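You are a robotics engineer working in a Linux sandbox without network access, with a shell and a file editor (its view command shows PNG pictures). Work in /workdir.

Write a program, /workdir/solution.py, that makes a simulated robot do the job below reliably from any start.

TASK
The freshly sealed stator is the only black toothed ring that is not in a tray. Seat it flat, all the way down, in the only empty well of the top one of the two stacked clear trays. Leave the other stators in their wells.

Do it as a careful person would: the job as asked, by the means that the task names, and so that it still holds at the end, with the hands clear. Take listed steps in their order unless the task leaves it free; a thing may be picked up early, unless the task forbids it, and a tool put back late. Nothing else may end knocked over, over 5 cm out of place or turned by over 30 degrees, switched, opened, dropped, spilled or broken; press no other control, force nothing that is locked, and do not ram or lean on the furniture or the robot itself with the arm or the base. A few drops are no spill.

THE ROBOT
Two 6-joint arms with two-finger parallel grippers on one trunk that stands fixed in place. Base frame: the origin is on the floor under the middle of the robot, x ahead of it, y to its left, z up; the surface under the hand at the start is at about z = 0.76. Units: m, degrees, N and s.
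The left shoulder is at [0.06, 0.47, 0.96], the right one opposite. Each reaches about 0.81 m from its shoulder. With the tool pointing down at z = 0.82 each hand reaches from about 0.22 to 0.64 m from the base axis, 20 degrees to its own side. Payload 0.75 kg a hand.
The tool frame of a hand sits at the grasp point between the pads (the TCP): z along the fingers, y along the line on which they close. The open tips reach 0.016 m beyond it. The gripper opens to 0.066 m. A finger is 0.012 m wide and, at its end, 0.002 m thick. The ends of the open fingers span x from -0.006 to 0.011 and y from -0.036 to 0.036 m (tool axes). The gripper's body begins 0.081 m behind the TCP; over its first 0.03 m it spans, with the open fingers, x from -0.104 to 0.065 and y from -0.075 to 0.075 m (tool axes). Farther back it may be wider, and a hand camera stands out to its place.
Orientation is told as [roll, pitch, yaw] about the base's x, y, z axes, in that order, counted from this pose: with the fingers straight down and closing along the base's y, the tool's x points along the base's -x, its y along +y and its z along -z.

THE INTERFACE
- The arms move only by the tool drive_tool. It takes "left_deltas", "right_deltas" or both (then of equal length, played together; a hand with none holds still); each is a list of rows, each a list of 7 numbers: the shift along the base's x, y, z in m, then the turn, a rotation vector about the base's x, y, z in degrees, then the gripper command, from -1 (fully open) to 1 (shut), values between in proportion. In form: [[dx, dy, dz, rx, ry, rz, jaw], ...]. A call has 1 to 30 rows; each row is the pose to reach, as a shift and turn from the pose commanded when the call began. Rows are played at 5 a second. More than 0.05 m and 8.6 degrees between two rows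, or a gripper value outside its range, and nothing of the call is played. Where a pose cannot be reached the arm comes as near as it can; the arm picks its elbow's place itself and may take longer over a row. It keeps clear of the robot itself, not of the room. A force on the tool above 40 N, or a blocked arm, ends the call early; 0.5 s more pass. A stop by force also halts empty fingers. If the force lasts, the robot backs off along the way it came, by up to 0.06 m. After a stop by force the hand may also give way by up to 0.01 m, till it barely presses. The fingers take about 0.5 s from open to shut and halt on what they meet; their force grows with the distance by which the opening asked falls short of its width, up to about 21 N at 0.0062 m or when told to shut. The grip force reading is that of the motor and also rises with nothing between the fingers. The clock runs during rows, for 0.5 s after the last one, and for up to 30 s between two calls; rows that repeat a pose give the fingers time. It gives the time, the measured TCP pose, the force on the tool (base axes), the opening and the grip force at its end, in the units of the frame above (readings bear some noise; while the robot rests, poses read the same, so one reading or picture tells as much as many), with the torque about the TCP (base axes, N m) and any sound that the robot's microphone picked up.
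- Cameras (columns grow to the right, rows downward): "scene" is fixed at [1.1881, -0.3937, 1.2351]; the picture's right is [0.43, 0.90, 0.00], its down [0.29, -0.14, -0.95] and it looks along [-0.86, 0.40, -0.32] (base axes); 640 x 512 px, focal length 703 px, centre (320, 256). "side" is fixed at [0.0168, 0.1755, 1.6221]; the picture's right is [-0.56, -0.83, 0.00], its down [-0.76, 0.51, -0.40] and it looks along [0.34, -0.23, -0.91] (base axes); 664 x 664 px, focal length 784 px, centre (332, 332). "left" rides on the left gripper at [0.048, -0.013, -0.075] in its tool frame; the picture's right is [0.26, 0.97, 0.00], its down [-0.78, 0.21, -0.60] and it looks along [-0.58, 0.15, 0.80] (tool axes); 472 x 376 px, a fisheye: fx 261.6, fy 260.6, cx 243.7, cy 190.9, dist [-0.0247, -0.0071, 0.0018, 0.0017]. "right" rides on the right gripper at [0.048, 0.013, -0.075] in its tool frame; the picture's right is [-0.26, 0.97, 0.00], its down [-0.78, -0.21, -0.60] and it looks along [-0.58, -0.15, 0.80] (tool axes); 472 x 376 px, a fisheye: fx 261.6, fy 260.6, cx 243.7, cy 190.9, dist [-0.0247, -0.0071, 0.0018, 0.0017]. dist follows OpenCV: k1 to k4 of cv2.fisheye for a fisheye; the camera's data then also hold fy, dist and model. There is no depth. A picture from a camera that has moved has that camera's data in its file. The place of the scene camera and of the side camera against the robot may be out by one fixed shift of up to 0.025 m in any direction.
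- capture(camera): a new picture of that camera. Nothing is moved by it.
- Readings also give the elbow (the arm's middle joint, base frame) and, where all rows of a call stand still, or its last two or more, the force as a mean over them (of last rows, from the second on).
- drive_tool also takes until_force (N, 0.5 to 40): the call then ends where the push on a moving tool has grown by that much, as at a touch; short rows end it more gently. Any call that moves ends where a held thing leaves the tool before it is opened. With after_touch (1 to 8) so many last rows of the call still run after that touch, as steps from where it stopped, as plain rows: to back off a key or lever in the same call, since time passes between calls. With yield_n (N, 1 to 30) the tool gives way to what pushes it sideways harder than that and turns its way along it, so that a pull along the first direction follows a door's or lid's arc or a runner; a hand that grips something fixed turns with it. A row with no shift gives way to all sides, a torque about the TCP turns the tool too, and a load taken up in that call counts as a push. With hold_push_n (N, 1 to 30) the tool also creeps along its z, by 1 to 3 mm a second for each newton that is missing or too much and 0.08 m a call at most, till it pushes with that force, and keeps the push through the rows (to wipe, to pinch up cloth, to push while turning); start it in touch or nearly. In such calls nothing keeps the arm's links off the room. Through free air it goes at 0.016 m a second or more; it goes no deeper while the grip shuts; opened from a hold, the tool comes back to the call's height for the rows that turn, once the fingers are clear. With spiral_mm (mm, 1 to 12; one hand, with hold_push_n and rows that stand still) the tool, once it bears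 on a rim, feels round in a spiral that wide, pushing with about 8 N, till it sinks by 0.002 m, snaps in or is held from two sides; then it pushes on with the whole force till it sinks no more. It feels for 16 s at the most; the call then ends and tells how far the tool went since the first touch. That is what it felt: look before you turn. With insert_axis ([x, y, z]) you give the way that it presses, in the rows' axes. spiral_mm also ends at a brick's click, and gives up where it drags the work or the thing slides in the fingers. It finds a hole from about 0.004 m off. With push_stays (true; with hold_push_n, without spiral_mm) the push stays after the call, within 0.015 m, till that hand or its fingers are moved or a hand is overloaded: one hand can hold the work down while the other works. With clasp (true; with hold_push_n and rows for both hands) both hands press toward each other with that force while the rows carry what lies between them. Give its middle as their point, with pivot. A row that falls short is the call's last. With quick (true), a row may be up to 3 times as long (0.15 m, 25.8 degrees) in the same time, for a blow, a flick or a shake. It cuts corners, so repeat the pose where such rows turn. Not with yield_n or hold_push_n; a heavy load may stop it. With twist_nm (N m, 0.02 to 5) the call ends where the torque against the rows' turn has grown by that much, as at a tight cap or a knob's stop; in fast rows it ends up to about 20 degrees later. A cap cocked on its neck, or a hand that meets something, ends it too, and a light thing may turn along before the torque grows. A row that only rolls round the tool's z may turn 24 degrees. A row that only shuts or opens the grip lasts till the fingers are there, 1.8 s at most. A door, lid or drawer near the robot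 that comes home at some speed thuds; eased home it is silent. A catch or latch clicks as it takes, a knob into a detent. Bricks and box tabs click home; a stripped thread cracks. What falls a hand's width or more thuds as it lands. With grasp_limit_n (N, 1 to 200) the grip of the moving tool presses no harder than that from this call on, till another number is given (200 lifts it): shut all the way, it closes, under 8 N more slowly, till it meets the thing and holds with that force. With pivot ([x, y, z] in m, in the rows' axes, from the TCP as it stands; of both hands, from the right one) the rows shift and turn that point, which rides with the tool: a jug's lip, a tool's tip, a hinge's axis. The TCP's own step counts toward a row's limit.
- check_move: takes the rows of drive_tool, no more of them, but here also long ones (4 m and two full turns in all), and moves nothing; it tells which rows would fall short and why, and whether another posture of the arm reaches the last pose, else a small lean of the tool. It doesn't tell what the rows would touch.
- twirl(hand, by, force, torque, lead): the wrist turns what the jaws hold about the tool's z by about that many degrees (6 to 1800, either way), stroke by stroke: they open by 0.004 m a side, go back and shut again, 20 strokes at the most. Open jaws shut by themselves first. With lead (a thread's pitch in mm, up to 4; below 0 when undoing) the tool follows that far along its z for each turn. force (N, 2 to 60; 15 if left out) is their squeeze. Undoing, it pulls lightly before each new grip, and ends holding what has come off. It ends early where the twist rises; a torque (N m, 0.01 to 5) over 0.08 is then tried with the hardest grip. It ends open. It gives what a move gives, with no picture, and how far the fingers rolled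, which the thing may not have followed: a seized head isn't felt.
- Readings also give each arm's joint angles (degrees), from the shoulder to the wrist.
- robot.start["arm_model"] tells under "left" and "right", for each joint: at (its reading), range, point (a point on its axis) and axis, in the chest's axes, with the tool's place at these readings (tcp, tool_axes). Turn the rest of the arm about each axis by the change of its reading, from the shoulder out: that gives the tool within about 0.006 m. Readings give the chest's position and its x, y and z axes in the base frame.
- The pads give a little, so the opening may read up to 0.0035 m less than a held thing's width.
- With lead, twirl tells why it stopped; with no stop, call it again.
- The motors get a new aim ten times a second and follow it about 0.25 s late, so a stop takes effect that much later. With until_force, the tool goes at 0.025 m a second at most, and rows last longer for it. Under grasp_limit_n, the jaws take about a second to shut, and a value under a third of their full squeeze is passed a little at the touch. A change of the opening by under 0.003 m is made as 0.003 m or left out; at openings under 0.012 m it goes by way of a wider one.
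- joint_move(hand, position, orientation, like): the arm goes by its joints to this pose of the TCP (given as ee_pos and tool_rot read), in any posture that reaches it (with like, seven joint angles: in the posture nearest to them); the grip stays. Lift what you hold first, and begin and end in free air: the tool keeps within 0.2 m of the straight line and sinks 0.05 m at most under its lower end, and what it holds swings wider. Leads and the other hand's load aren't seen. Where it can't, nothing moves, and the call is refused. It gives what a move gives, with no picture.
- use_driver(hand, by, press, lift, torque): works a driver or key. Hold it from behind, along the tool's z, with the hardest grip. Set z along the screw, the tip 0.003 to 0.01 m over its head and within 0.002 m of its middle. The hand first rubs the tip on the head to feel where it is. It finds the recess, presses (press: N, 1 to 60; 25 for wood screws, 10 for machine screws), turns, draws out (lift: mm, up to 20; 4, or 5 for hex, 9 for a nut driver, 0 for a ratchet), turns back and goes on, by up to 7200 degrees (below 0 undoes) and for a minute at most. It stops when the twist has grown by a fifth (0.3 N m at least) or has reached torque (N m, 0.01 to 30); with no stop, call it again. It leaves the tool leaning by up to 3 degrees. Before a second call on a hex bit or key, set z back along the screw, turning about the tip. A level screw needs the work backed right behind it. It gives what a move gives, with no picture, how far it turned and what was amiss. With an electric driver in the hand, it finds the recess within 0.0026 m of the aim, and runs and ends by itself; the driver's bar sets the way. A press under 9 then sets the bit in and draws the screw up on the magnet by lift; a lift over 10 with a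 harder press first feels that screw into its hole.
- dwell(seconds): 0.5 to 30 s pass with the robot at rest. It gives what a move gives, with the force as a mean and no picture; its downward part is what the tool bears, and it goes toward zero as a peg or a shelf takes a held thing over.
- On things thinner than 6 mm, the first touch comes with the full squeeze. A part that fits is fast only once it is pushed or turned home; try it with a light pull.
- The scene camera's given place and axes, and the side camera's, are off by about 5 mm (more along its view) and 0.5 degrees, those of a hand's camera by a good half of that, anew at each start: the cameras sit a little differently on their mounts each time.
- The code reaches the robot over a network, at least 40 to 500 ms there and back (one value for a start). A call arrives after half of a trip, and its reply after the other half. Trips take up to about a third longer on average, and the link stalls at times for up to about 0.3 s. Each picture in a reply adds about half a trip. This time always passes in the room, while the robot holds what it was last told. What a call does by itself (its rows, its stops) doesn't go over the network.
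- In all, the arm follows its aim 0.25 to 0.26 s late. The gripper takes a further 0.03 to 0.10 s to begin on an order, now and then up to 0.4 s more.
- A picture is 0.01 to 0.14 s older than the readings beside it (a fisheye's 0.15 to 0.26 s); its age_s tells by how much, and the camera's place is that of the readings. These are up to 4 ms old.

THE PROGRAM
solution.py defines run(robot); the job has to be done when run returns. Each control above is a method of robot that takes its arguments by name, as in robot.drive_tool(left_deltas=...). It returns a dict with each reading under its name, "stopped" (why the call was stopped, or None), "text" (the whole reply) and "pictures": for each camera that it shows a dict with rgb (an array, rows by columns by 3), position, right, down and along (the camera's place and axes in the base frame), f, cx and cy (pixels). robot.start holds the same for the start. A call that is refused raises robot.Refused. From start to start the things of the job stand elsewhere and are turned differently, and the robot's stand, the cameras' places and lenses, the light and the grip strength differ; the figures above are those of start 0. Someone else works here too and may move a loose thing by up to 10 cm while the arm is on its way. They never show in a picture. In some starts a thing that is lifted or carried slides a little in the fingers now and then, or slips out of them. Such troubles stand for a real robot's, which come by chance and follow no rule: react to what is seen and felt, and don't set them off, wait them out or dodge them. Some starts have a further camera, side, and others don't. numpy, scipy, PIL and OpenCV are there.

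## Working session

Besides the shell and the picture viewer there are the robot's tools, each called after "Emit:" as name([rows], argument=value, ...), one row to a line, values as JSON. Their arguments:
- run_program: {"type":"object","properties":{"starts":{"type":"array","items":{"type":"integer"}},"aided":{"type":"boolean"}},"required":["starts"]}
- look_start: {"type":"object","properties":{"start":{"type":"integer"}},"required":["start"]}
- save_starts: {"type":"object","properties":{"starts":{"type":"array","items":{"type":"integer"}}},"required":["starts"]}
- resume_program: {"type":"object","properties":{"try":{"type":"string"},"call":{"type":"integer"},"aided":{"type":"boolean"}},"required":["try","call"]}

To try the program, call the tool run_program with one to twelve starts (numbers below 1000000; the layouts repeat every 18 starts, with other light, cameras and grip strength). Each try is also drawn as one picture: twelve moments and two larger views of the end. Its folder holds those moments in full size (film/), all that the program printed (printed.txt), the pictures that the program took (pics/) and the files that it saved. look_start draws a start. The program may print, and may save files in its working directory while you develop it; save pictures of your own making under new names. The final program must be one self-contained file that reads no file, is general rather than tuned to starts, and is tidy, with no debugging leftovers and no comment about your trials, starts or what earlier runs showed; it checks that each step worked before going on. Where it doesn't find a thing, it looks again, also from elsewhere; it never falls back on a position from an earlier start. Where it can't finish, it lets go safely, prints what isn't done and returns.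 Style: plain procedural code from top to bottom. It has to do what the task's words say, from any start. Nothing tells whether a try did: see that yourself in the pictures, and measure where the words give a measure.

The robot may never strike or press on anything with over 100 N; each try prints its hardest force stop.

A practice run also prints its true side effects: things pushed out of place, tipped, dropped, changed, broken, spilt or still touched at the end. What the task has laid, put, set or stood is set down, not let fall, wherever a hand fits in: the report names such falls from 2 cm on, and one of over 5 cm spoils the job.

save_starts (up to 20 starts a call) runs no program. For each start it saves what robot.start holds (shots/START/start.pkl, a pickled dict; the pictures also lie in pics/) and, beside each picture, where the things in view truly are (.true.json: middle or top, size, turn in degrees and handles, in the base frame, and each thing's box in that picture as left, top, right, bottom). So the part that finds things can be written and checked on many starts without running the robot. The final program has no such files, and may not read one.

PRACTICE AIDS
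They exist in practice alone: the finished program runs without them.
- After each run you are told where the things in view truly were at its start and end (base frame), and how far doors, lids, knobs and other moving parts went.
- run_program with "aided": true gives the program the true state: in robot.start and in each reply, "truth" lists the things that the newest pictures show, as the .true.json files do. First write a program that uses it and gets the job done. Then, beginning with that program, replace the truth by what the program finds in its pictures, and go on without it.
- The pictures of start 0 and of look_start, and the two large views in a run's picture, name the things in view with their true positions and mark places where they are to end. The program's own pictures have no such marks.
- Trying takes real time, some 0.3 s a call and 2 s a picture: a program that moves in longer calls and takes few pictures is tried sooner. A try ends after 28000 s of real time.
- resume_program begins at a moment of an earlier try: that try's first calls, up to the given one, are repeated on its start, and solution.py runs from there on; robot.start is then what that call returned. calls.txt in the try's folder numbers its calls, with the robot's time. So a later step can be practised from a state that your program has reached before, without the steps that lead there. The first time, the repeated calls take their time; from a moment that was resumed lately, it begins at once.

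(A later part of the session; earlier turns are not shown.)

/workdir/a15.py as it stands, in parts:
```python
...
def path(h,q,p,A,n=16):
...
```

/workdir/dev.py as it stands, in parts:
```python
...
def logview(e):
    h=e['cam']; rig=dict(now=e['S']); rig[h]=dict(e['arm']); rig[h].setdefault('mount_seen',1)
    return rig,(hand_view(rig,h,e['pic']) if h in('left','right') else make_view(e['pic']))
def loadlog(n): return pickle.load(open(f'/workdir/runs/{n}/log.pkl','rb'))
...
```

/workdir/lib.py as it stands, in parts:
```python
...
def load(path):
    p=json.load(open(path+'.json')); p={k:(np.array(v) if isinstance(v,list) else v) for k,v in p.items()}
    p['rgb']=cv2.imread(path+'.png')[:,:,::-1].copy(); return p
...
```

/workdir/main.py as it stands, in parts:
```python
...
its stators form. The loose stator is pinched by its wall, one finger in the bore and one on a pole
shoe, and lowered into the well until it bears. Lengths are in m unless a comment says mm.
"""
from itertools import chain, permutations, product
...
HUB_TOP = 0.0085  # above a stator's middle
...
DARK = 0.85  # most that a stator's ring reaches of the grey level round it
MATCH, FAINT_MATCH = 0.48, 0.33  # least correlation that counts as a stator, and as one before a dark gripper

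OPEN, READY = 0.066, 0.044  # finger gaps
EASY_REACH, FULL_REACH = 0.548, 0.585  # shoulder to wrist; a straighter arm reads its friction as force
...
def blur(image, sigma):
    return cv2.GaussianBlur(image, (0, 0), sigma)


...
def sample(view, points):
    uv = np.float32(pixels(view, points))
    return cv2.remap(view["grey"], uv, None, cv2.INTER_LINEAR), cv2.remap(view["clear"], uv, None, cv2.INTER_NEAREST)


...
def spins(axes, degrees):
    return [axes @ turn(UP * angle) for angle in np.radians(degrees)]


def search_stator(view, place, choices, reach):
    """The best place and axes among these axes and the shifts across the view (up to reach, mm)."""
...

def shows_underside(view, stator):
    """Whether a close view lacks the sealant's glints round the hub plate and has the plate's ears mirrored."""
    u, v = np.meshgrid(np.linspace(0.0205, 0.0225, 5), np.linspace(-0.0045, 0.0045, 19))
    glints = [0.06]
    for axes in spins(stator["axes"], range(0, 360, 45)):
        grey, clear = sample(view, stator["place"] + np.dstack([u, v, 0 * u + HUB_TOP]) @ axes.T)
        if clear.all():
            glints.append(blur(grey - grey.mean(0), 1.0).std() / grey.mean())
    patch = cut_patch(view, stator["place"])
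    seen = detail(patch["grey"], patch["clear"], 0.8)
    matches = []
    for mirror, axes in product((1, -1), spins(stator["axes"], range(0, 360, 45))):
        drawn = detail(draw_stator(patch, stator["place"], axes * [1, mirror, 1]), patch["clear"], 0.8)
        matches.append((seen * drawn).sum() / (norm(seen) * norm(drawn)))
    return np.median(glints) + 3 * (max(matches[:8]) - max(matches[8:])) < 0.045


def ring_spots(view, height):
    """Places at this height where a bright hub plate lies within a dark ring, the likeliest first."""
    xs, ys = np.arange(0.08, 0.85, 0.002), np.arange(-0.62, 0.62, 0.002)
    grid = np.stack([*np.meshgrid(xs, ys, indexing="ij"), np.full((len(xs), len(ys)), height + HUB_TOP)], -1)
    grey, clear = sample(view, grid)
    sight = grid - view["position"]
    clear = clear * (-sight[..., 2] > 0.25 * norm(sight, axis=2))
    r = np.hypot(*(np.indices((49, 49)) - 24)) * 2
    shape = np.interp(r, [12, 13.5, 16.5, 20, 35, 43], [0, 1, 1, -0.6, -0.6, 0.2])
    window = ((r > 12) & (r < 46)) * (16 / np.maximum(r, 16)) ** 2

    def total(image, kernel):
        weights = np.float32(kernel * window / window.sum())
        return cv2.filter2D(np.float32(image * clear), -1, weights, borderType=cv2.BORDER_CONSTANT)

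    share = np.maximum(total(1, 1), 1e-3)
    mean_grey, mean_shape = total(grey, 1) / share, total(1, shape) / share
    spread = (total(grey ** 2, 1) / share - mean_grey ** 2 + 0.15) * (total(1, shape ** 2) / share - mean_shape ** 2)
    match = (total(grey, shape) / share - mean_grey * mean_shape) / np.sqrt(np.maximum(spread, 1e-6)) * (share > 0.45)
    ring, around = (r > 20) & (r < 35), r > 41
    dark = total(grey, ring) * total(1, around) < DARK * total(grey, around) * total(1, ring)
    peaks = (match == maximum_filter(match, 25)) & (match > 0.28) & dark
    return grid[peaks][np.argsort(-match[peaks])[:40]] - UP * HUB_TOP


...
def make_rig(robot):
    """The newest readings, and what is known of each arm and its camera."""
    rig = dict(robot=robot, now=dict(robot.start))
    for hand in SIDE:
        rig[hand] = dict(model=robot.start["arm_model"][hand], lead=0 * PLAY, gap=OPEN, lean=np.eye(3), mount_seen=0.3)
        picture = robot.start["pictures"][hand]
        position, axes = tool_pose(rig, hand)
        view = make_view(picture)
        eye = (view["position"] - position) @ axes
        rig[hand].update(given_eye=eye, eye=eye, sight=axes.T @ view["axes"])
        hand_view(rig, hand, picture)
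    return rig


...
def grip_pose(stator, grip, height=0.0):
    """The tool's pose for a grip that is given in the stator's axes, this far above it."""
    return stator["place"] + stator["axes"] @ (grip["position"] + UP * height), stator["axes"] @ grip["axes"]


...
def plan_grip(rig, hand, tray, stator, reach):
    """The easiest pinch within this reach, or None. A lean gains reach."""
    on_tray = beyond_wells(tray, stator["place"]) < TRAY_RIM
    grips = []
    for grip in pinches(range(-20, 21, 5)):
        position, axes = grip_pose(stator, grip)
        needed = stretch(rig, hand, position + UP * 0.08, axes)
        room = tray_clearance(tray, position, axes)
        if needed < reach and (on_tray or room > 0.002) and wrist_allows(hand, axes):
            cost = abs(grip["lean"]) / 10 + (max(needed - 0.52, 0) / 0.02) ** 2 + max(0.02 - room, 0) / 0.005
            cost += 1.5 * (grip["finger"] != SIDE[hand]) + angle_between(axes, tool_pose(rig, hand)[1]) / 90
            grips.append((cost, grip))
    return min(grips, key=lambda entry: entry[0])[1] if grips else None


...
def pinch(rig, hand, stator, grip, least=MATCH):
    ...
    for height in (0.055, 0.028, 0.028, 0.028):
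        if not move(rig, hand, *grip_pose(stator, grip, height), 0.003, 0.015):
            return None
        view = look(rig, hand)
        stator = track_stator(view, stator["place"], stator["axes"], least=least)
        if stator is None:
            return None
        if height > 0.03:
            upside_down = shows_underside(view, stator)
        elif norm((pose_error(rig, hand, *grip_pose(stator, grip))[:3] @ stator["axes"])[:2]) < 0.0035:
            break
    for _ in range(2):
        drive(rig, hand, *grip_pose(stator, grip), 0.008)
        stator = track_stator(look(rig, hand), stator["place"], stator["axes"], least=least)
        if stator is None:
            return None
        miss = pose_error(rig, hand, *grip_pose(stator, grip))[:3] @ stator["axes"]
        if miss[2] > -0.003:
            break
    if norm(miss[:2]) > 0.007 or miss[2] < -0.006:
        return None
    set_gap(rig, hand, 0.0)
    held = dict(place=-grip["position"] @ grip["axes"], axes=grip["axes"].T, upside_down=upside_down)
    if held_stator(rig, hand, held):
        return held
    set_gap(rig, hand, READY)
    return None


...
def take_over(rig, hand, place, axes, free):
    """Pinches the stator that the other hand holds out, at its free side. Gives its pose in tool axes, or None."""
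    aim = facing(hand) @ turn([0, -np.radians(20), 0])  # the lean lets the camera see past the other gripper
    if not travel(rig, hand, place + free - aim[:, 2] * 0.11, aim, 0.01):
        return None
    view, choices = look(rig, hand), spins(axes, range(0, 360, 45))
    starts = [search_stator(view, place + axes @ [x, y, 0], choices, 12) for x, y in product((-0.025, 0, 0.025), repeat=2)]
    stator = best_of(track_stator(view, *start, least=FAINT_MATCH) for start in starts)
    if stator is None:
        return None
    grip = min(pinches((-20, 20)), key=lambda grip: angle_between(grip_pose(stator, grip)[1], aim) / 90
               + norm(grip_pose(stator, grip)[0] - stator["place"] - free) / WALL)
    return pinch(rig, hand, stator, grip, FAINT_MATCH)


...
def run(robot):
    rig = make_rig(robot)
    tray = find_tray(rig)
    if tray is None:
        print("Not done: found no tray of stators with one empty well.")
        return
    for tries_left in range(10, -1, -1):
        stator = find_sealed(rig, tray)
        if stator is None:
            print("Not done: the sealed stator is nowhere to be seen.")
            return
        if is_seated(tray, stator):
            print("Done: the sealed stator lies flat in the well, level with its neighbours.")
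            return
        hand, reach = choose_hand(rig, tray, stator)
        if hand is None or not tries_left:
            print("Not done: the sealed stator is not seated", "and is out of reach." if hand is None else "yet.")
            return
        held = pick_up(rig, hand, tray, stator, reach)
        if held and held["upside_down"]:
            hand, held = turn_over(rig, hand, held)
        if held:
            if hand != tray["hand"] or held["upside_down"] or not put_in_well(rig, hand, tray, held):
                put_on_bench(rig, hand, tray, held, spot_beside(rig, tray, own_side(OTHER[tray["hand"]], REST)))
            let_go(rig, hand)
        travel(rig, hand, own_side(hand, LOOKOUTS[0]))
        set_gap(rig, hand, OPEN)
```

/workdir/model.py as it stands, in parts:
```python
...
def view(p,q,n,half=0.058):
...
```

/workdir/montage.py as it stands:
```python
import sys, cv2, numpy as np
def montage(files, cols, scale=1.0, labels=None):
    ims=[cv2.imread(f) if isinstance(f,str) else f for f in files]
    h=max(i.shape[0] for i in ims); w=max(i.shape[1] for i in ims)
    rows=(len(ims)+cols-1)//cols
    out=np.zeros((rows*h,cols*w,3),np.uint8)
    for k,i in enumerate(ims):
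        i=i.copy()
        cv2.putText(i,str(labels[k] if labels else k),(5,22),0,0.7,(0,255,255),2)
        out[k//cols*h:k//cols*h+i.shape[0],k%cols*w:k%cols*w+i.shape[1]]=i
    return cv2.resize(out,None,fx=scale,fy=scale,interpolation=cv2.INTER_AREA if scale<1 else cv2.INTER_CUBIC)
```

```bash
cd /workdir; cat a20.py; echo ------; cat trace.py; echo -----; cat exp3.py; echo ----; cat plan.py; echo ----; cat exp4.py
```

```text
exec(open('a19.py').read().split('def measure')[0])
V=[]
for n,i,e,t in items:
    rig,v=logview(e); f=e['fits'][-1]
    if 0.13<norm(f['place']-v['position'])<0.17: V.append((n,i,top(v,f),t['tilt']>90))
fl=np.array([x[3] for x in V])
def curv(g,sig):
    g=blur(np.log(g+0.5),sig); gy,gx=np.gradient(g); (gyy,gxy),gxx=np.gradient(gy),np.gradient(gx,axis=1)
    m=(gxx+gyy)/2; d=np.hypot((gxx-gyy)/2,gxy); return -(m+d)*sig**2,(m-d)*sig**2
def rep(name,M): print(name,'up',np.percentile(M[~fl],[0,5,50]).round(4),'flip',np.percentile(M[fl],[50,95,100]).round(4),'ratio %.2f'%(M[~fl].min()/M[fl].max()))
for sig in (1.0,1.5,2.0):
    B=[];D=[];B2=[]
    for n,i,(g,c,r,a),_ in V:
        b,d=curv(g,sig); sec=np.round(a/(np.pi/4))%8; u=r*np.cos(a-sec*np.pi/4); w=r*np.sin(a-sec*np.pi/4)
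        B.append(np.median([b[m].max() for s in range(8) for m in [(sec==s)&(u>0.019)&(u<0.023)&(abs(w)<0.005)] if c[m].all()]))
        m=(u>0.019)&(u<0.023)&(abs(w)<0.005)&(c>0); B2.append(np.sqrt(np.mean(np.maximum(b[m],0)**2)))
        D.append(np.median([d[m].max() for s in range(8) for m in [(sec==s)&(np.hypot(u-0.031,w)<0.002)] if c[m].all()]))
    rep('glint %.1f'%sig,np.array(B)); rep('glint rms',np.array(B2)); rep('dot',np.array(D)); rep('sum',np.array(B)+np.array(D))
------


# ======== development trace ========
import pickle as _pk, time as _time, traceback as _tb
np.set_printoptions(linewidth=200, suppress=True, precision=4)
_LOG = []
_G = {}
def _f(x):
    if isinstance(x, dict) and 'score' in x:
        a = x['axes']; return 'fit(%s n%s yaw %.0f s%.2f c%.2f)' % (np.round(x['place'], 4), np.round(np.degrees(np.arcsin(a[:2, 2])), 1), np.degrees(np.arctan2(a[1, 0], a[0, 0])), x['score'], x['cover'])
    if isinstance(x, dict) and 'well' in x: return 'tray(%s steps %s cells %d n%s)' % (x['well'], np.round(x['steps'][:, :2], 4).tolist(), len(x['cells']), np.round(np.degrees(x['normal'][:2]), 1))
    if isinstance(x, dict) and 'grey' in x: return 'view'
    if isinstance(x, dict) and 'place' in x: return 'held(%s n%s)' % (np.round(x['place'] * 1000, 1), np.round(np.degrees(np.arcsin(x['axes'][:2, 2])), 1))
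    if isinstance(x, dict) and 'position' in x: return 'grip(%s lean %.0f)' % (np.round(x['position'] * 1000, 1), np.degrees(np.arccos(-x['axes'][2, 2])))
    if isinstance(x, (tuple, list)): return '[%s]' % ', '.join(_f(y) for y in x) if len(x) < 4 else '%d items' % len(x)
    return str(x)
def _wrap(name, extra=None):
    fn = globals()[name]
    def w(*a, **k):
        r = fn(*a, **k); print('  %s -> %s %s' % (name, _f(r), extra(*a) if extra else '')); return r
    globals()[name] = w
for _n in ('find_tray', 'find_sealed', 'overlook', 'choose_hand', 'pick_up', 'put_in_well', 'lower', 'spot_beside', 'plan_grip', 'read_tray', 'pinch', 'turn_over', 'shows_underside', 'sealed_in', 'take_over'): _wrap(_n)
_wrap('follow_tray', lambda v, t: _f(t))
_wrap('held_stator', lambda r, h, held: _f(held) + ' at %s gap %s' % (held_place(r, h, held), finger_gap(r, h)))
_wrap('is_seated', lambda t, s: 'off %s' % np.round((s['place'] - t['well']) * 1000, 1))
_track = track_stator
def track_stator(view, place, axes, tilt=True, least=MATCH):
    import sys
    r = _track(view, place, axes, tilt, least)
    if tilt and _LOG and sys._getframe(2).f_code.co_name != 'sealed_in': _LOG[-1]['fits'].append(r); print('     track', _f(r))
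    return r
_play = play_rows
def play_rows(rig, hand, rows):
    r = _play(rig, hand, rows); S = rig['now']
    if 'out of reach' in S['text']: print('STOP-SHORT t%.0f' % S['time'], [l for l in S['text'].splitlines() if 'out of reach' in l][0][:200])
    if S['stopped']:
        import sys
        print('STOP t%.0f in %s/%s at %s F %s: %s' % (S['time'], sys._getframe(1).f_code.co_name, sys._getframe(3).f_code.co_name, S[hand + '_ee_pos'], S[hand + '_force'], S['stopped'][:75]))
    return r
_drive = drive
def drive(rig, hand, position, axes, *a, **k):
    r = _drive(rig, hand, position, axes, *a, **k); S = rig['now']; e = pose_error(rig, hand, position, axes)
    print('      t%.0f %s to %s rot %s err %s %s F %s reach %.3f %s' % (S['time'], hand, position, S[hand + '_tool_rot'], np.round(e[:3] * 1000, 1), np.round(np.degrees(e[3:]), 1), S[hand + '_force'], stretch(rig, hand, position, axes), 'stop' if S['stopped'] else ''))
    return r
def look(rig, camera):
    reply = rig['robot'].capture(camera=camera); picture = reply['pictures'][camera]
    view = hand_view(rig, camera, picture) if camera in SIDE else make_view(picture)
    import sys
    tag = sys._getframe(1).f_code.co_name
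    _LOG.append(dict(tag=tag, cam=camera, pic=picture, truth=reply.get('truth'), fits=[], arm={k: v for k, v in rig.get(camera, {}).items() if k != 'model'},
                     S={k: v for k, v in rig['now'].items() if k not in ('truth', 'arm_model', 'pictures')}))
    t = [t for t in reply.get('truth') or [] if 'sealed' in t['name']]
    print('    #%d look %s %s %s' % (len(_LOG) - 1, camera, tag, 'TRUTH %s yaw %s tilt %s' % (t[0]['centre'], t[0]['yaw'], t[0]['tilt']) if t else ''))
    return view
_run = run
def run(robot):
    import io, contextlib
    _LOG.clear(); buf = io.StringIO(); t0 = _time.process_time()
    try:
        with contextlib.redirect_stdout(buf): _run(robot)
    except Exception:
        buf.write(_tb.format_exc()); raise
    finally:
        _pk.dump(_LOG, open('log.pkl', 'wb')); open('trace.txt', 'w').write(buf.getvalue())
        for line in buf.getvalue().splitlines():
            if not line.startswith(' ') or 'STOP' in line or any(k in line for k in ('pick_up ->', 'is_seated -> True', 'turn_over ->',)): print(line[:220])
        print('cpu %.0f s' % (_time.process_time() - t0))
-----

_put = put_in_well
_DROPS = []
def put_in_well(rig, hand, tray, held):
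    if not _DROPS: return _put(rig, hand, tray, held)
    d = _DROPS[0]
    _, _, axes = min(headings(rig, hand, held, tray["well"]), key=lambda pose: pose[0] - neighbours_in_view(tray, held, pose[1] + UP * 0.05, pose[2]))
    if not lift(rig, hand, held, tray["well"][2] + 0.06): return True
    if not carry(rig, hand, held, tray["well"] + [d[0], d[1], 0.06], axes, 0.008): return True
    _DROPS.pop(0)
    set_gap(rig, hand, 0.04)
    T = rig["robot"].capture(camera=hand)["truth"]
    print("DROP", d, [(t["centre"], t["tilt"]) for t in T if "sealed" in t["name"]])
    return True
_run0 = run
def run(robot):
    T = [t for t in robot.start["truth"] if "sealed" in t["name"]][0]
    key = int(round(T["centre"][0] * 1000))
    _DROPS[:] = PLAN[key]
    _run0(robot)
----
PLAN = {294: [(0, 0.03)], 264: [(-0.01, 0.05)], 374: [(-0.02, 0.065)], 271: [(-0.055, 0.03)], 288: [(-0.09, 0.04)], 267: [(-0.03, 0.08)]}
----

_pick = pick_up
_N = [0]
def pick_up(rig, hand, tray, stator, reach):
    held = _pick(rig, hand, tray, stator, reach)
    if held and not _N[0]: held["upside_down"] = True
    return held
_turn_over = turn_over
def turn_over(rig, hand, held):
    while held and _N[0] < 4:
        h0 = hand
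        hand, held = _turn_over(rig, hand, held)
        if not held and not _N[0]: return hand, held
        _N[0] += 1
        print("PASS", h0, hand, held and held["upside_down"])
        if _N[0] == 4 or not held: return hand, held
    return _turn_over(rig, hand, held)
```

```bash
cd /workdir; cat a19.py; echo -----; cat a11.py; echo ----; cat dev.py | head -60; ls runs
```

```text
from dev import *
items=pickle.load(open('tmp/close.pkl','rb'))+pickle.load(open('tmp/close2.pkl','rb'))
def top(view,f):
    u,v=np.meshgrid(np.arange(-40,40.1,0.5)/1000,np.arange(-40,40.1,0.5)/1000)
    g,c=sample(view,f['place']+np.dstack([u,v,0*u+HUB_TOP])@f['axes'].T); return g,c,np.hypot(u,v),np.arctan2(v,u)
def measure(view,f,k,r0,r1,sig,pc):
    g,c,r,a=top(view,f); g=blur(np.log(g),sig)
    h=cv2.morphologyEx(g,cv2.MORPH_TOPHAT,cv2.getStructuringElement(cv2.MORPH_ELLIPSE,(k,k)))
    sec=np.round(a/(np.pi/4))%8; u=r*np.cos(a-sec*np.pi/4)
    return np.median([np.percentile(h[m],pc) for s in range(8) for m in [(sec==s)&(u>r0)&(u<r1)] if c[m].all()])
V=[]
for n,i,e,t in items:
    rig,v=logview(e); f=e['fits'][-1]
    if 0.13<norm(f['place']-v['position'])<0.17: V.append((n,i,v,f,t['tilt']>90))
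print(len(V),sum(x[4] for x in V))
fl=np.array([x[4] for x in V])
for k,r0,r1,sig,pc in product((5,7,9),(0.019,0.0205),(0.023,),(0.7,1.2),(90,98)):
    M=np.array([measure(v,f,k,r0,r1,sig,pc) for n,i,v,f,_ in V])
    print(k,r0,r1,sig,pc,'up',np.percentile(M[~fl],[0,5,50]).round(3),'flip',np.percentile(M[fl],[50,95,100]).round(3),'ratio %.2f'%(M[~fl].min()/M[fl].max()))
ims=[]
for n,i,v,f,x in [x for x in V if not x[4]][::9][:8]+[x for x in V if x[4]][::4][:8]:
    g=top(v,f)[0]; ims.append(cv2.cvtColor(cv2.resize(np.uint8(np.clip((g-3)*26,0,255)),None,fx=1.45,fy=1.45),cv2.COLOR_GRAY2BGR))
cv2.imwrite('tmp/m.png',montage(ims,8,1))
-----
from dev import *
import sys
ims=[];labs=[]
for n in sys.argv[1:]:
    L=loadlog(n)
    for i,e in enumerate(L):
        if e['tag']=='pinch' and abs(e['S'][e['cam']+'_tool_rot'][0])>50:
            rig,v=logview(e); ims.append(overlay(v,e['fits'][-1:],0.6)); labs.append('%s %d %s'%(n[4:],i,e['cam']))
cv2.imwrite('tmp/m.png',montage(ims[:12],4,1,labs[:12]))
----
import pickle, time
exec(open('/workdir/main.py').read())
from montage import montage
import lib
np.set_printoptions(linewidth=200, suppress=True, precision=4)
def thing(T, n): return [t for t in T if n in t['name']][0]
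def logview(e):
    h=e['cam']; rig=dict(now=e['S']); rig[h]=dict(e['arm']); rig[h].setdefault('mount_seen',1)
    return rig,(hand_view(rig,h,e['pic']) if h in('left','right') else make_view(e['pic']))
def loadlog(n): return pickle.load(open(f'/workdir/runs/{n}/log.pkl','rb'))
def overlay(v,fs,g=0.7):
    im=np.ascontiguousarray(lib.gam(v['rgb'][:,:,::-1],g)); a=np.linspace(0,6.283,40)
    for f in fs:
        if not f: continue
        for r,z in ((0.0385,0.013),(0.0135,0.0085)):
            P=f['place']+np.c_[r*np.cos(a),r*np.sin(a),0*a+z]@f['axes'].T
            cv2.polylines(im,[np.int32(pixels(v,P)*16)],True,(0,255,0),1,cv2.LINE_AA,4)
        u=pixels(v,f['place']+f['axes']@[0.033,0,0.013]); cv2.circle(im,tuple(u.astype(int).clip(-999,999)),2,(0,0,255),-1)
        u=pixels(v,f['place']); cv2.putText(im,'%d/%d'%(f.get('score',0)*100,f['place'][2]*1000),tuple((u+[-25,5]).astype(int).clip(-999,999)),0,0.4,(0,255,255))
    return im
class Fake:
    def __init__(s,i): s.start=pickle.load(open(f'/workdir/shots/{i}/start.pkl','rb'))
    def capture(s,camera): return s.start
002_start2
003_start2
003_start5
004_start0
004_start13
004_start7
005_start13
006_start16
007_start16
008_start0
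008_start4
008_start7
009_start1
009_start3
009_start5
009_start6
009_start8
009_start9
010_start10
010_start11
010_start12
010_start14
010_start15
010_start17
011_start1
011_start10
011_start12
011_start14
011_start6
011_start9
012_start14
012_start3
012_start6
013_start0
013_start1
013_start10
013_start14
013_start17
013_start9
014_start0
014_start1
014_start10
015_start4
015_start7
016_start7
017_start28
017_start7
```

```bash
cd /workdir; cat > a21.py <<'EOF'
from dev import *
import glob,os
def cues(view, stator):
    u, v = np.meshgrid(np.linspace(0.016, 0.036, 41), np.linspace(-0.008, 0.008, 33))
    glints, dots = [], []
    for axes in spins(stator["axes"], range(0, 360, 45)):
        grey, clear = sample(view, stator["place"] + np.dstack([u, v, 0 * u + HUB_TOP]) @ axes.T)
        dv, du = np.gradient(blur(np.log(grey + 0.5), 1.0))
        (dvv, duv), duu = np.gradient(dv), np.gradient(du, axis=1)
        mean, spread = (duu + dvv) / 2, np.hypot((duu - dvv) / 2, duv)
        glints.extend(np.maximum(-mean - spread, 0)[(np.abs(u - 0.021) < 0.002) & (np.abs(v) < 0.005) & (clear > 0)])
        m=np.hypot(u-0.031,v)<0.002
        if clear[m].all(): dots.append((mean - spread)[m].max())
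    return np.sqrt(np.mean(np.square(glints))), np.median(dots)
R=[]
for d in sorted(glob.glob('runs/*')):
    if int(d[5:8])<8 or not os.path.exists(d+'/log.pkl'): continue
    L=loadlog(d[5:])
    for i,e in enumerate(L):
        if e['tag'] not in('pinch','pick_up') or not e['fits'] or not e['fits'][-1]: continue
        t=[t for t in e['truth'] or [] if 'sealed' in t['name']]
        if not t: continue
        rig,v=logview(e); f=e['fits'][-1]; dist=norm(f['place']-v['position'])
        if not 0.125<dist<0.175: continue
        side=abs(e['S'][e['cam']+'_tool_rot'][0])>50
        g,dd=cues(v,f); R.append((d[5:],i,e['cam'],side,t[0]['tilt'],dist,g,dd))
pickle.dump(R,open('tmp/cues.pkl','wb'))
for name,sel in (('up',lambda r: not r[3] and r[4]<90),('flip',lambda r: not r[3] and r[4]>90)):
    A=np.array([r[6:] for r in R if sel(r)]); print(name,len(A)); print(np.percentile(A,[0,5,50,95,100],axis=0).T)
for r in R:
    if r[3]: print(r[:5],np.round(r[5:],4))
EOF
python a21.py
```

```text
up 109
[[0.0069 0.0094 0.0123 0.0155 0.0175]
 [0.0112 0.0153 0.0313 0.0604 0.0732]]
flip 47
[[0.0014 0.0015 0.002  0.0028 0.0031]
 [0.0009 0.0011 0.0034 0.005  0.0055]]
('014_start0', 68, 'left', True, 82) [0.1528 0.0105 0.0337]
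('014_start0', 86, 'left', True, 83) [0.152  0.0094 0.0263]
('014_start0', 103, 'left', True, 89) [0.1556 0.01   0.0189]
('015_start4', 12, 'right', True, 87) [0.1448 0.0018 0.0052]
('015_start4', 27, 'left', True, 90) [0.1388 0.0075 0.0181]
('015_start4', 38, 'right', True, 88) [0.1454 0.0018 0.0042]
('015_start4', 51, 'left', True, 87) [0.141  0.0074 0.0072]
('015_start7', 14, 'left', True, 90) [0.1402 0.0023 0.0028]
('017_start28', 11, 'left', True, 95) [0.1466 0.002  0.0096]
('017_start28', 18, 'left', True, 92) [0.1478 0.0021 0.0096]
('017_start28', 27, 'right', True, 94) [0.1391 0.0077 0.0363]
('017_start28', 36, 'left', True, 92) [0.1483 0.0021 0.0122]
('017_start28', 75, 'right', True, 91) [0.1429 0.0093 0.0331]
('017_start7', 12, 'left', True, 89) [0.1415 0.0026 0.0027]
('017_start7', 21, 'right', True, 90) [0.1517 0.0107 0.03  ]
('017_start7', 22, 'right', True, 90) [0.1312 0.0101 0.051 ]
('017_start7', 30, 'left', True, 91) [0.1483 0.0031 0.0031]
('017_start7', 31, 'left', True, 91) [0.126  0.0022 0.0032]
('017_start7', 39, 'right', True, 89) [0.1667 0.0099 0.0257]
('017_start7', 40, 'right', True, 89) [0.1355 0.0093 0.0609]
```

```bash
cd /workdir; python - <<'EOF'
import pickle, numpy as np
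R=pickle.load(open('tmp/cues.pkl','rb'))
from itertools import groupby
for n,g in groupby(R,key=lambda r:r[0]):
    print(n,' '.join('%s%s%s%.0f'%(r[2][0],'s' if r[3] else '','F' if (not r[3] and r[4]>90) else '',r[6]*1e4) for r in g))
EOF
```

```text
008_start0 r69 r97
008_start4 l109 l142 r85 l100 l121 r117
008_start7 r120 r130 r132
009_start1 r117
009_start3 r95 r111 r131 r128
009_start5 r150
009_start6 r123
009_start8 l136 l137 r123 r111
009_start9 r104 r117
010_start10 r100
010_start11 l108 r139
010_start12 l136 l149 r120 r138
010_start14 r161
010_start15 l104 l126 l153 l144 r137 r109
010_start17 r135
011_start1 r123 r120
011_start10 r101
011_start12 l137 l146 r115 r111
011_start14 r157
011_start6 r124 l121 l122 r127 r125
011_start9 r100
012_start14 r166 r153 l96 r143 r160 l110 r141 r151
012_start3 l116 l126 l115 r117 l139 r128 r119
012_start6 l128 r126 l109 r123 l131 r121
013_start0 r70 r97 l151 l175 r105 rF16
013_start1 r125 r125
013_start10 r92 lF20 rF19 r95
013_start14 r168 r131 r134
013_start17 r127 r122 r138 r113
013_start9 r100 r103
014_start0 r98 lF18 lF16 lF17 lF17 lF15 lF17 lF17 lF17 rF14 rF16 rF19 ls105 rF16 ls94 rF17 ls100
014_start1 r127 l94 l97 r134 r140 r94 r96
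014_start10 r83 lF25 lF22 lF22 rF19 rF22 rF21 rF19 rF16 rF17 rF21
015_start4 l110 l148 rs18 ls75 rs18 ls74 r121
015_start7 r123 r127 ls23 rF23 rF27 rF25 rF26 rF26 rF25 rF28 rF31 rF26 rF28 rF22 rF21 rF22 rF23 rF24 rF19 rF25
017_start28 r128 ls20 ls21 rs77 ls21 rF14 lF20 lF19 lF21 rs93
017_start7 r120 r132 ls26 rs107 rs101 ls31 ls22 rs99 rs93
```

```bash
cd /workdir; python - <<'EOF'
s=open('main.py').read()
a=s.index('def shows_underside'); b=s.index('def ring_spots')
s=s[:a]+'''def glint(view, stator):
    """How strongly bright specks stand out round the hub plate in a close view. Only the sealed face has them."""
    u, v = np.meshgrid(np.linspace(0.016, 0.026, 21), np.linspace(-0.008, 0.008, 33))
    specks = [0.0]
    for axes in spins(stator["axes"], range(0, 360, 45)):
        grey, clear = sample(view, stator["place"] + np.dstack([u, v, 0 * u + HUB_TOP]) @ axes.T)
        dv, du = np.gradient(blur(np.log(grey + 0.5), 1.0))
        (dvv, duv), duu = np.gradient(dv), np.gradient(du, axis=1)
        peak = np.maximum(-(duu + dvv) / 2 - np.hypot((duu - dvv) / 2, duv), 0)
        specks.extend(peak[(np.abs(u - 0.021) < 0.002) & (np.abs(v) < 0.005) & (clear > 0)])
    return np.sqrt(np.mean(np.square(specks)))


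'''+s[b:]
s=s.replace('''            upside_down = shows_underside(view, stator)
''','''            shine = glint(view, stator)
            upside_down = shine < min(GLINT, rig.setdefault("first_glint", shine) / 2)
''')
s=s.replace('''MATCH, FAINT_MATCH = 0.48, 0.33  # least correlation that counts as a stator, and as one before a dark gripper
''','''MATCH, FAINT_MATCH = 0.48, 0.33  # least correlation that counts as a stator, and as one before a dark gripper
GLINT = 0.0045  # more than the plain underside shows
''')
s=s.replace('''shoe, and lowered into the well until it bears. Lengths are in m unless a comment says mm.
''','''shoe, and lowered into the well until it bears. If only the far hand reaches it, that hand first sets
it down within reach of the other. If it has fallen on its sealed face, it is turned over by passing
it from hand to hand. Lengths are in m unless a comment says mm.
''')
s=s.replace('''    rig = dict(robot=robot, now=dict(robot.start))
''','''    rig = dict(robot=robot, now=dict(robot.start), blocked=[])
''')
s=s.replace('''    """The easiest pinch within this reach, or None. A lean gains reach."""''','''    """The easiest pinch within this reach, away from where the fingers were blocked, or None. A lean gains reach."""''')
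s=s.replace('''            grips.append((cost, grip))
''','''            cost += sum(max(0.04 - norm((position - spot)[:2]), 0) / 0.01 for spot in rig["blocked"])
            grips.append((cost, grip))
''')
s=s.replace('''    if norm(miss[:2]) > 0.007 or miss[2] < -0.006:
        return None
''','''    if norm(miss[:2]) > 0.007 or miss[2] < -0.006:
        rig["blocked"].append(grip_pose(stator, grip)[0])
        return None
''')
s=s.replace("range(10, -1, -1)","range(15, -1, -1)")
s=s.replace('''    starts = [search_stator(view, place + axes @ [x, y, 0], choices, 12) for x, y in product((-0.025, 0, 0.025), repeat=2)]
''','''    guesses = [place + axes @ [x, y, 0] for x, y in product((-0.025, 0, 0.025), repeat=2)]
    starts = [search_stator(view, guess, choices, 12) for guess in guesses]
''')
open('main.py','w').write(s)
t=open('trace.py').read().replace("'shows_underside'","'glint'"); open('trace.py','w').write(t)
EOF
awk 'length>120{print FILENAME": "FNR": "length}' main.py; python -c "import main"; python -m pyflakes main.py 2>&1 | head; cat main.py plan.py exp3.py trace.py > solution.py
```

```text
python3.13: No module named pyflakes
```

Emit:
run_program(starts=[10,0,9,17], aided=true)

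```text
start 10: the program ran to its end; ended at 231 s after 137 calls; force stops 0; side effects: none; picture: runs/018_start10/film.png
truly, at the start (base frame, m): sealed stator middle [0.374, 0.058, 0.773], turned -111.0 degrees; upper tray empty well top [0.4, -0.104, 0.789], turned -90.0 degrees; bare stator middle [0.29, -0.104, 0.802], turned -90.0 degrees; bare stator middle [0.29, -0.225, 0.802], turned -90.0 degrees; bare stator middle [0.4, -0.223, 0.802], turned -90.0 degrees; bare stator middle [0.288, -0.106, 0.774], turned -109.0 degrees; upper stator tray middle [0.454, -0.225, 0.805], turned -90.0 degrees; bare stator middle [0.29, -0.343, 0.802], turned -90.0 degrees; lower stator tray middle [0.453, -0.226, 0.778], turned -90.0 degrees; bare stator middle [0.4, -0.343, 0.802], turned -90.0 degrees; bare stator middle [0.508, -0.226, 0.802], turned -165.0 degrees; bare stator middle [0.51, -0.105, 0.802], turned 160.0 degrees; bare stator middle [0.289, -0.346, 0.774], turned 165.0 degrees; grooved block middle [0.27, 0.3, 0.765], turned -90.0 degrees; bare stator middle [0.399, -0.346, 0.774], turned -144.0 degrees; bare stator middle [0.509, -0.225, 0.774], turned 130.0 degrees
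truly, at the end (base frame, m): sealed stator middle [0.4, -0.104, 0.802], turned -96.0 degrees; upper tray empty well top [0.401, -0.103, 0.789], turned -91.0 degrees; bare stator middle [0.29, -0.103, 0.802], turned -90.0 degrees; grooved block middle [0.27, 0.3, 0.765], turned -90.0 degrees; bare stator middle [0.29, -0.224, 0.802], turned -90.0 degrees; bare stator middle [0.4, -0.222, 0.802], turned -90.0 degrees; bare stator middle [0.288, -0.106, 0.774], turned -109.0 degrees; upper stator tray middle [0.455, -0.224, 0.805], turned -91.0 degrees; bare stator middle [0.511, -0.105, 0.802], turned 160.0 degrees; lower stator tray middle [0.454, -0.226, 0.778], turned -90.0 degrees; bare stator middle [0.508, -0.225, 0.802], turned -165.0 degrees; bare stator middle [0.508, -0.105, 0.774], turned -7.0 degrees; bare stator middle [0.29, -0.342, 0.802], turned -90.0 degrees; nozzle cap middle [0.47, 0.2, 0.784], turned -90.0 degrees; bare stator middle [0.4, -0.342, 0.802], turned -90.0 degrees; bare stator middle [0.509, -0.225, 0.774], turned 130.0 degrees
  pick_up -> held([  5.5 -25.3  11.4] n[-19.5   0.9]) 
STOP t36 in drive/move at [0.3508, 0.007, 0.8819] F [-8.7, -10.8, -3.1]: stopped in row 5 (right hand): the held thing left the tool; the commanded 
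  pick_up -> held([ 5.2 25.4 12.3] n[-18.2   0.3]) 
DROP (-0.02, 0.065) [([0.403, 0.061, 0.773], 180)]
  pick_up -> held([  2.3 -25.9  12.4] n[ 0.4 -0.7]) 
STOP t112 in drive/move at [0.4109, 0.0944, 0.8505] F [0.0, 0.2, 0.5]: stopped in row 5 (left hand): the held thing left the tool; the commanded p
  turn_over -> [left, None] 
  pick_up -> held([  2.7 -25.7  11.4] n[ 0.2 -0.8]) 
  turn_over -> [right, held([  4.7 -25.9  14.7] n[-8.3  2.2])] 
  is_seated -> True off [ 2.3  0.2 -4.9]
Done: the sealed stator lies flat in the well, level with its neighbours.
cpu 38 s

start 0: the program ran to its end; ended at 145 s after 93 calls; force stops 0; side effects: none; picture: runs/018_start0/film.png
truly, at the start (base frame, m): sealed stator middle [0.267, 0.091, 0.773], turned -167.0 degrees; upper tray empty well top [0.4, -0.104, 0.789], turned -90.0 degrees; bare stator middle [0.29, -0.104, 0.802], turned -90.0 degrees; bare stator middle [0.29, -0.225, 0.802], turned -90.0 degrees; bare stator middle [0.4, -0.223, 0.802], turned -90.0 degrees; bare stator middle [0.288, -0.106, 0.774], turned -109.0 degrees; upper stator tray middle [0.454, -0.225, 0.805], turned -90.0 degrees; bare stator middle [0.51, -0.105, 0.802], turned 160.0 degrees; nozzle cap middle [0.47, 0.2, 0.784], turned -90.0 degrees; grooved block middle [0.27, 0.3, 0.765], turned -90.0 degrees; lower stator tray middle [0.453, -0.226, 0.778], turned -90.0 degrees; bare stator middle [0.508, -0.226, 0.802], turned -165.0 degrees; bare stator middle [0.508, -0.105, 0.774], turned -7.0 degrees; drip pan middle [0.478, 0.26, 0.768], turned -89.0 degrees; bare stator middle [0.29, -0.343, 0.802], turned -90.0 degrees; bare stator middle [0.509, -0.225, 0.774], turned 130.0 degrees
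truly, at the end (base frame, m): sealed stator middle [0.4, -0.106, 0.802], turned -138.0 degrees; upper tray empty well top [0.4, -0.104, 0.789], turned -90.0 degrees; bare stator middle [0.29, -0.104, 0.802], turned -90.0 degrees; grooved block middle [0.27, 0.3, 0.765], turned -90.0 degrees; bare stator middle [0.29, -0.225, 0.802], turned -90.0 degrees; bare stator middle [0.288, -0.106, 0.774], turned -109.0 degrees; bare stator middle [0.4, -0.223, 0.802], turned -90.0 degrees; upper stator tray middle [0.454, -0.225, 0.805], turned -90.0 degrees; bare stator middle [0.51, -0.105, 0.802], turned 160.0 degrees; lower stator tray middle [0.453, -0.226, 0.778], turned -90.0 degrees; bare stator middle [0.508, -0.226, 0.802], turned -165.0 degrees; rag middle [0.311, 0.499, 0.769], its own corners [[0.231, 0.51, 0.761], [0.24, 0.42, 0.767], [0.399, 0.51, 0.766], [0.377, 0.562, 0.76]], 59% lying open; bare stator middle [0.508, -0.105, 0.774], turned -7.0 degrees; bare stator middle [0.29, -0.343, 0.802], turned -90.0 degrees; nozzle cap middle [0.47, 0.2, 0.784], turned -90.0 degrees; bare stator middle [0.509, -0.225, 0.774], turned 130.0 degrees
truly, parts that move: test button slides from 0 (shut) to 4 (open) mm: -0 at the start, -0 to -0 on the way, -0 at the end
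  pick_up -> held([ 4.9 24.6 11.7] n[-19.   -0.6]) 
DROP (-0.03, 0.08) [([0.375, 0.073, 0.773], 180)]
  pick_up -> held([  2.9 -25.5  11.2] n[ 0.2 -0. ]) 
  turn_over -> [right, held([  1.2 -26.2  12.6] n[7.8 0.7])] 
  is_seated -> True off [ 2.6 -0.2 -3.9]
Done: the sealed stator lies flat in the well, level with its neighbours.
cpu 27 s

start 9: the program ran to its end; ended at 55 s after 30 calls; force stops 0; side effects: none; picture: runs/018_start9/film.png
truly, at the start (base frame, m): sealed stator middle [0.264, 0.108, 0.773], turned -134.0 degrees; upper tray empty well top [0.4, -0.104, 0.789], turned -90.0 degrees; nozzle cap middle [0.47, 0.2, 0.784], turned -90.0 degrees; bare stator middle [0.29, -0.104, 0.802], turned -90.0 degrees; drip pan middle [0.477, 0.26, 0.768], turned -88.0 degrees; grooved block middle [0.27, 0.3, 0.765], turned -90.0 degrees; bare stator middle [0.29, -0.225, 0.802], turned -90.0 degrees; bare stator middle [0.288, -0.106, 0.774], turned -109.0 degrees; bare stator middle [0.4, -0.223, 0.802], turned -90.0 degrees; sealant tube middle [0.562, 0.06, 0.77], turned 0.0 degrees; upper stator tray middle [0.455, -0.224, 0.805], turned -90.0 degrees; bare stator middle [0.29, -0.343, 0.802], turned -90.0 degrees; bare stator middle [0.51, -0.105, 0.802], turned 160.0 degrees; lower stator tray middle [0.454, -0.226, 0.778], turned -90.0 degrees; bare stator middle [0.289, -0.346, 0.774], turned 165.0 degrees; bare stator middle [0.4, -0.343, 0.802], turned -90.0 degrees
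truly, at the end (base frame, m): sealed stator middle [0.399, -0.107, 0.802], turned 163.0 degrees; upper tray empty well top [0.4, -0.104, 0.789], turned -90.0 degrees; bare stator middle [0.29, -0.104, 0.802], turned -90.0 degrees; grooved block middle [0.27, 0.3, 0.765], turned -90.0 degrees; bare stator middle [0.29, -0.225, 0.802], turned -90.0 degrees; bare stator middle [0.288, -0.106, 0.774], turned -109.0 degrees; bare stator middle [0.4, -0.223, 0.802], turned -90.0 degrees; upper stator tray middle [0.455, -0.225, 0.805], turned -90.0 degrees; bare stator middle [0.51, -0.105, 0.802], turned 160.0 degrees; lower stator tray middle [0.453, -0.225, 0.778], turned -90.0 degrees; bare stator middle [0.508, -0.225, 0.802], turned -165.0 degrees; bare stator middle [0.508, -0.105, 0.774], turned -7.0 degrees; rag middle [0.311, 0.499, 0.769], its own corners [[0.231, 0.51, 0.761], [0.24, 0.42, 0.767], [0.399, 0.51, 0.766], [0.377, 0.563, 0.76]], 59% lying open; bare stator middle [0.29, -0.343, 0.802], turned -90.0 degrees; bare stator middle [0.4, -0.343, 0.802], turned -90.0 degrees; bare stator middle [0.509, -0.225, 0.774], turned 130.0 degrees
truly, parts that move: test button slides from 0 (shut) to 4 (open) mm: -0 at the start, -0 to -0 on the way, -0 at the end
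  pick_up -> held([  5.5 -25.3  11.3] n[-16.8   0.7]) 
DROP (-0.01, 0.05) [([0.394, -0.062, 0.838], 36)]
  is_seated -> True off [ 1.1 -2.3 -2.5]
Done: the sealed stator lies flat in the well, level with its neighbours.
cpu 16 s

start 17: the program ran to its end; ended at 245 s after 142 calls; force stops 0; side effects: none; picture: runs/018_start17/film.png
truly, at the start (base frame, m): sealed stator middle [0.288, 0.084, 0.773], turned 28.0 degrees; upper tray empty well top [0.4, -0.104, 0.789], turned -90.0 degrees; nozzle cap middle [0.47, 0.2, 0.784], turned -90.0 degrees; bare stator middle [0.29, -0.104, 0.802], turned -90.0 degrees; drip pan middle [0.477, 0.26, 0.768], turned -88.0 degrees; sealant tube middle [0.562, 0.06, 0.77], turned 0.0 degrees; bare stator middle [0.29, -0.225, 0.802], turned -90.0 degrees; bare stator middle [0.4, -0.223, 0.802], turned -90.0 degrees; bare stator middle [0.288, -0.106, 0.774], turned -109.0 degrees; upper stator tray middle [0.455, -0.224, 0.805], turned -90.0 degrees; grooved block middle [0.27, 0.3, 0.765], turned -90.0 degrees; bare stator middle [0.51, -0.105, 0.802], turned 160.0 degrees; lower stator tray middle [0.454, -0.226, 0.778], turned -90.0 degrees; bare stator middle [0.508, -0.225, 0.802], turned -165.0 degrees; bare stator middle [0.508, -0.105, 0.774], turned -7.0 degrees; bare stator middle [0.29, -0.343, 0.802], turned -90.0 degrees
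truly, at the end (base frame, m): sealed stator middle [0.401, -0.102, 0.802], turned -70.0 degrees; upper tray empty well top [0.399, -0.105, 0.789], turned -90.0 degrees; bare stator middle [0.29, -0.104, 0.802], turned -90.0 degrees; grooved block middle [0.27, 0.3, 0.765], turned -90.0 degrees; bare stator middle [0.29, -0.226, 0.802], turned -90.0 degrees; bare stator middle [0.288, -0.106, 0.774], turned -109.0 degrees; bare stator middle [0.4, -0.223, 0.802], turned -90.0 degrees; upper stator tray middle [0.454, -0.225, 0.805], turned -90.0 degrees; bare stator middle [0.51, -0.105, 0.802], turned 160.0 degrees; lower stator tray middle [0.453, -0.226, 0.778], turned -90.0 degrees; bare stator middle [0.508, -0.226, 0.802], turned -165.0 degrees; rag middle [0.311, 0.499, 0.769], its own corners [[0.231, 0.51, 0.761], [0.24, 0.42, 0.767], [0.399, 0.51, 0.766], [0.377, 0.563, 0.76]], 59% lying open; bare stator middle [0.508, -0.105, 0.774], turned -7.0 degrees; bare stator middle [0.29, -0.344, 0.802], turned -90.0 degrees; nozzle cap middle [0.47, 0.2, 0.784], turned -90.0 degrees; bare stator middle [0.4, -0.343, 0.802], turned -90.0 degrees
  pick_up -> None 
  pick_up -> held([  2.8 -26.   10. ] n[0.7 0.6]) 
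  pick_up -> held([ 4.  25.8 11.5] n[-10.1  -0.1]) 
STOP t103 in drive/move at [0.3144, 0.0422, 0.8697] F [-0.7, -2.8, -1.3]: stopped in row 7 (right hand): the held thing left the tool; the commanded 
  pick_up -> held([ 5.  25.6 10.4] n[-13.7   0.4]) 
DROP (-0.09, 0.04) [([0.296, -0.072, 0.833], 17)]
  pick_up -> held([ 2.3 25.4  9.5] n[ 1.6 -1.3]) 
  is_seated -> True off [ 5.2  3.8 -5.5]
Done: the sealed stator lies flat in the well, level with its neighbours.
cpu 53 s
```

```bash
cd /workdir; cp main.py tmp/main_v4.py; cat main.py trace.py > solution.py
```

```text
(no output)
```

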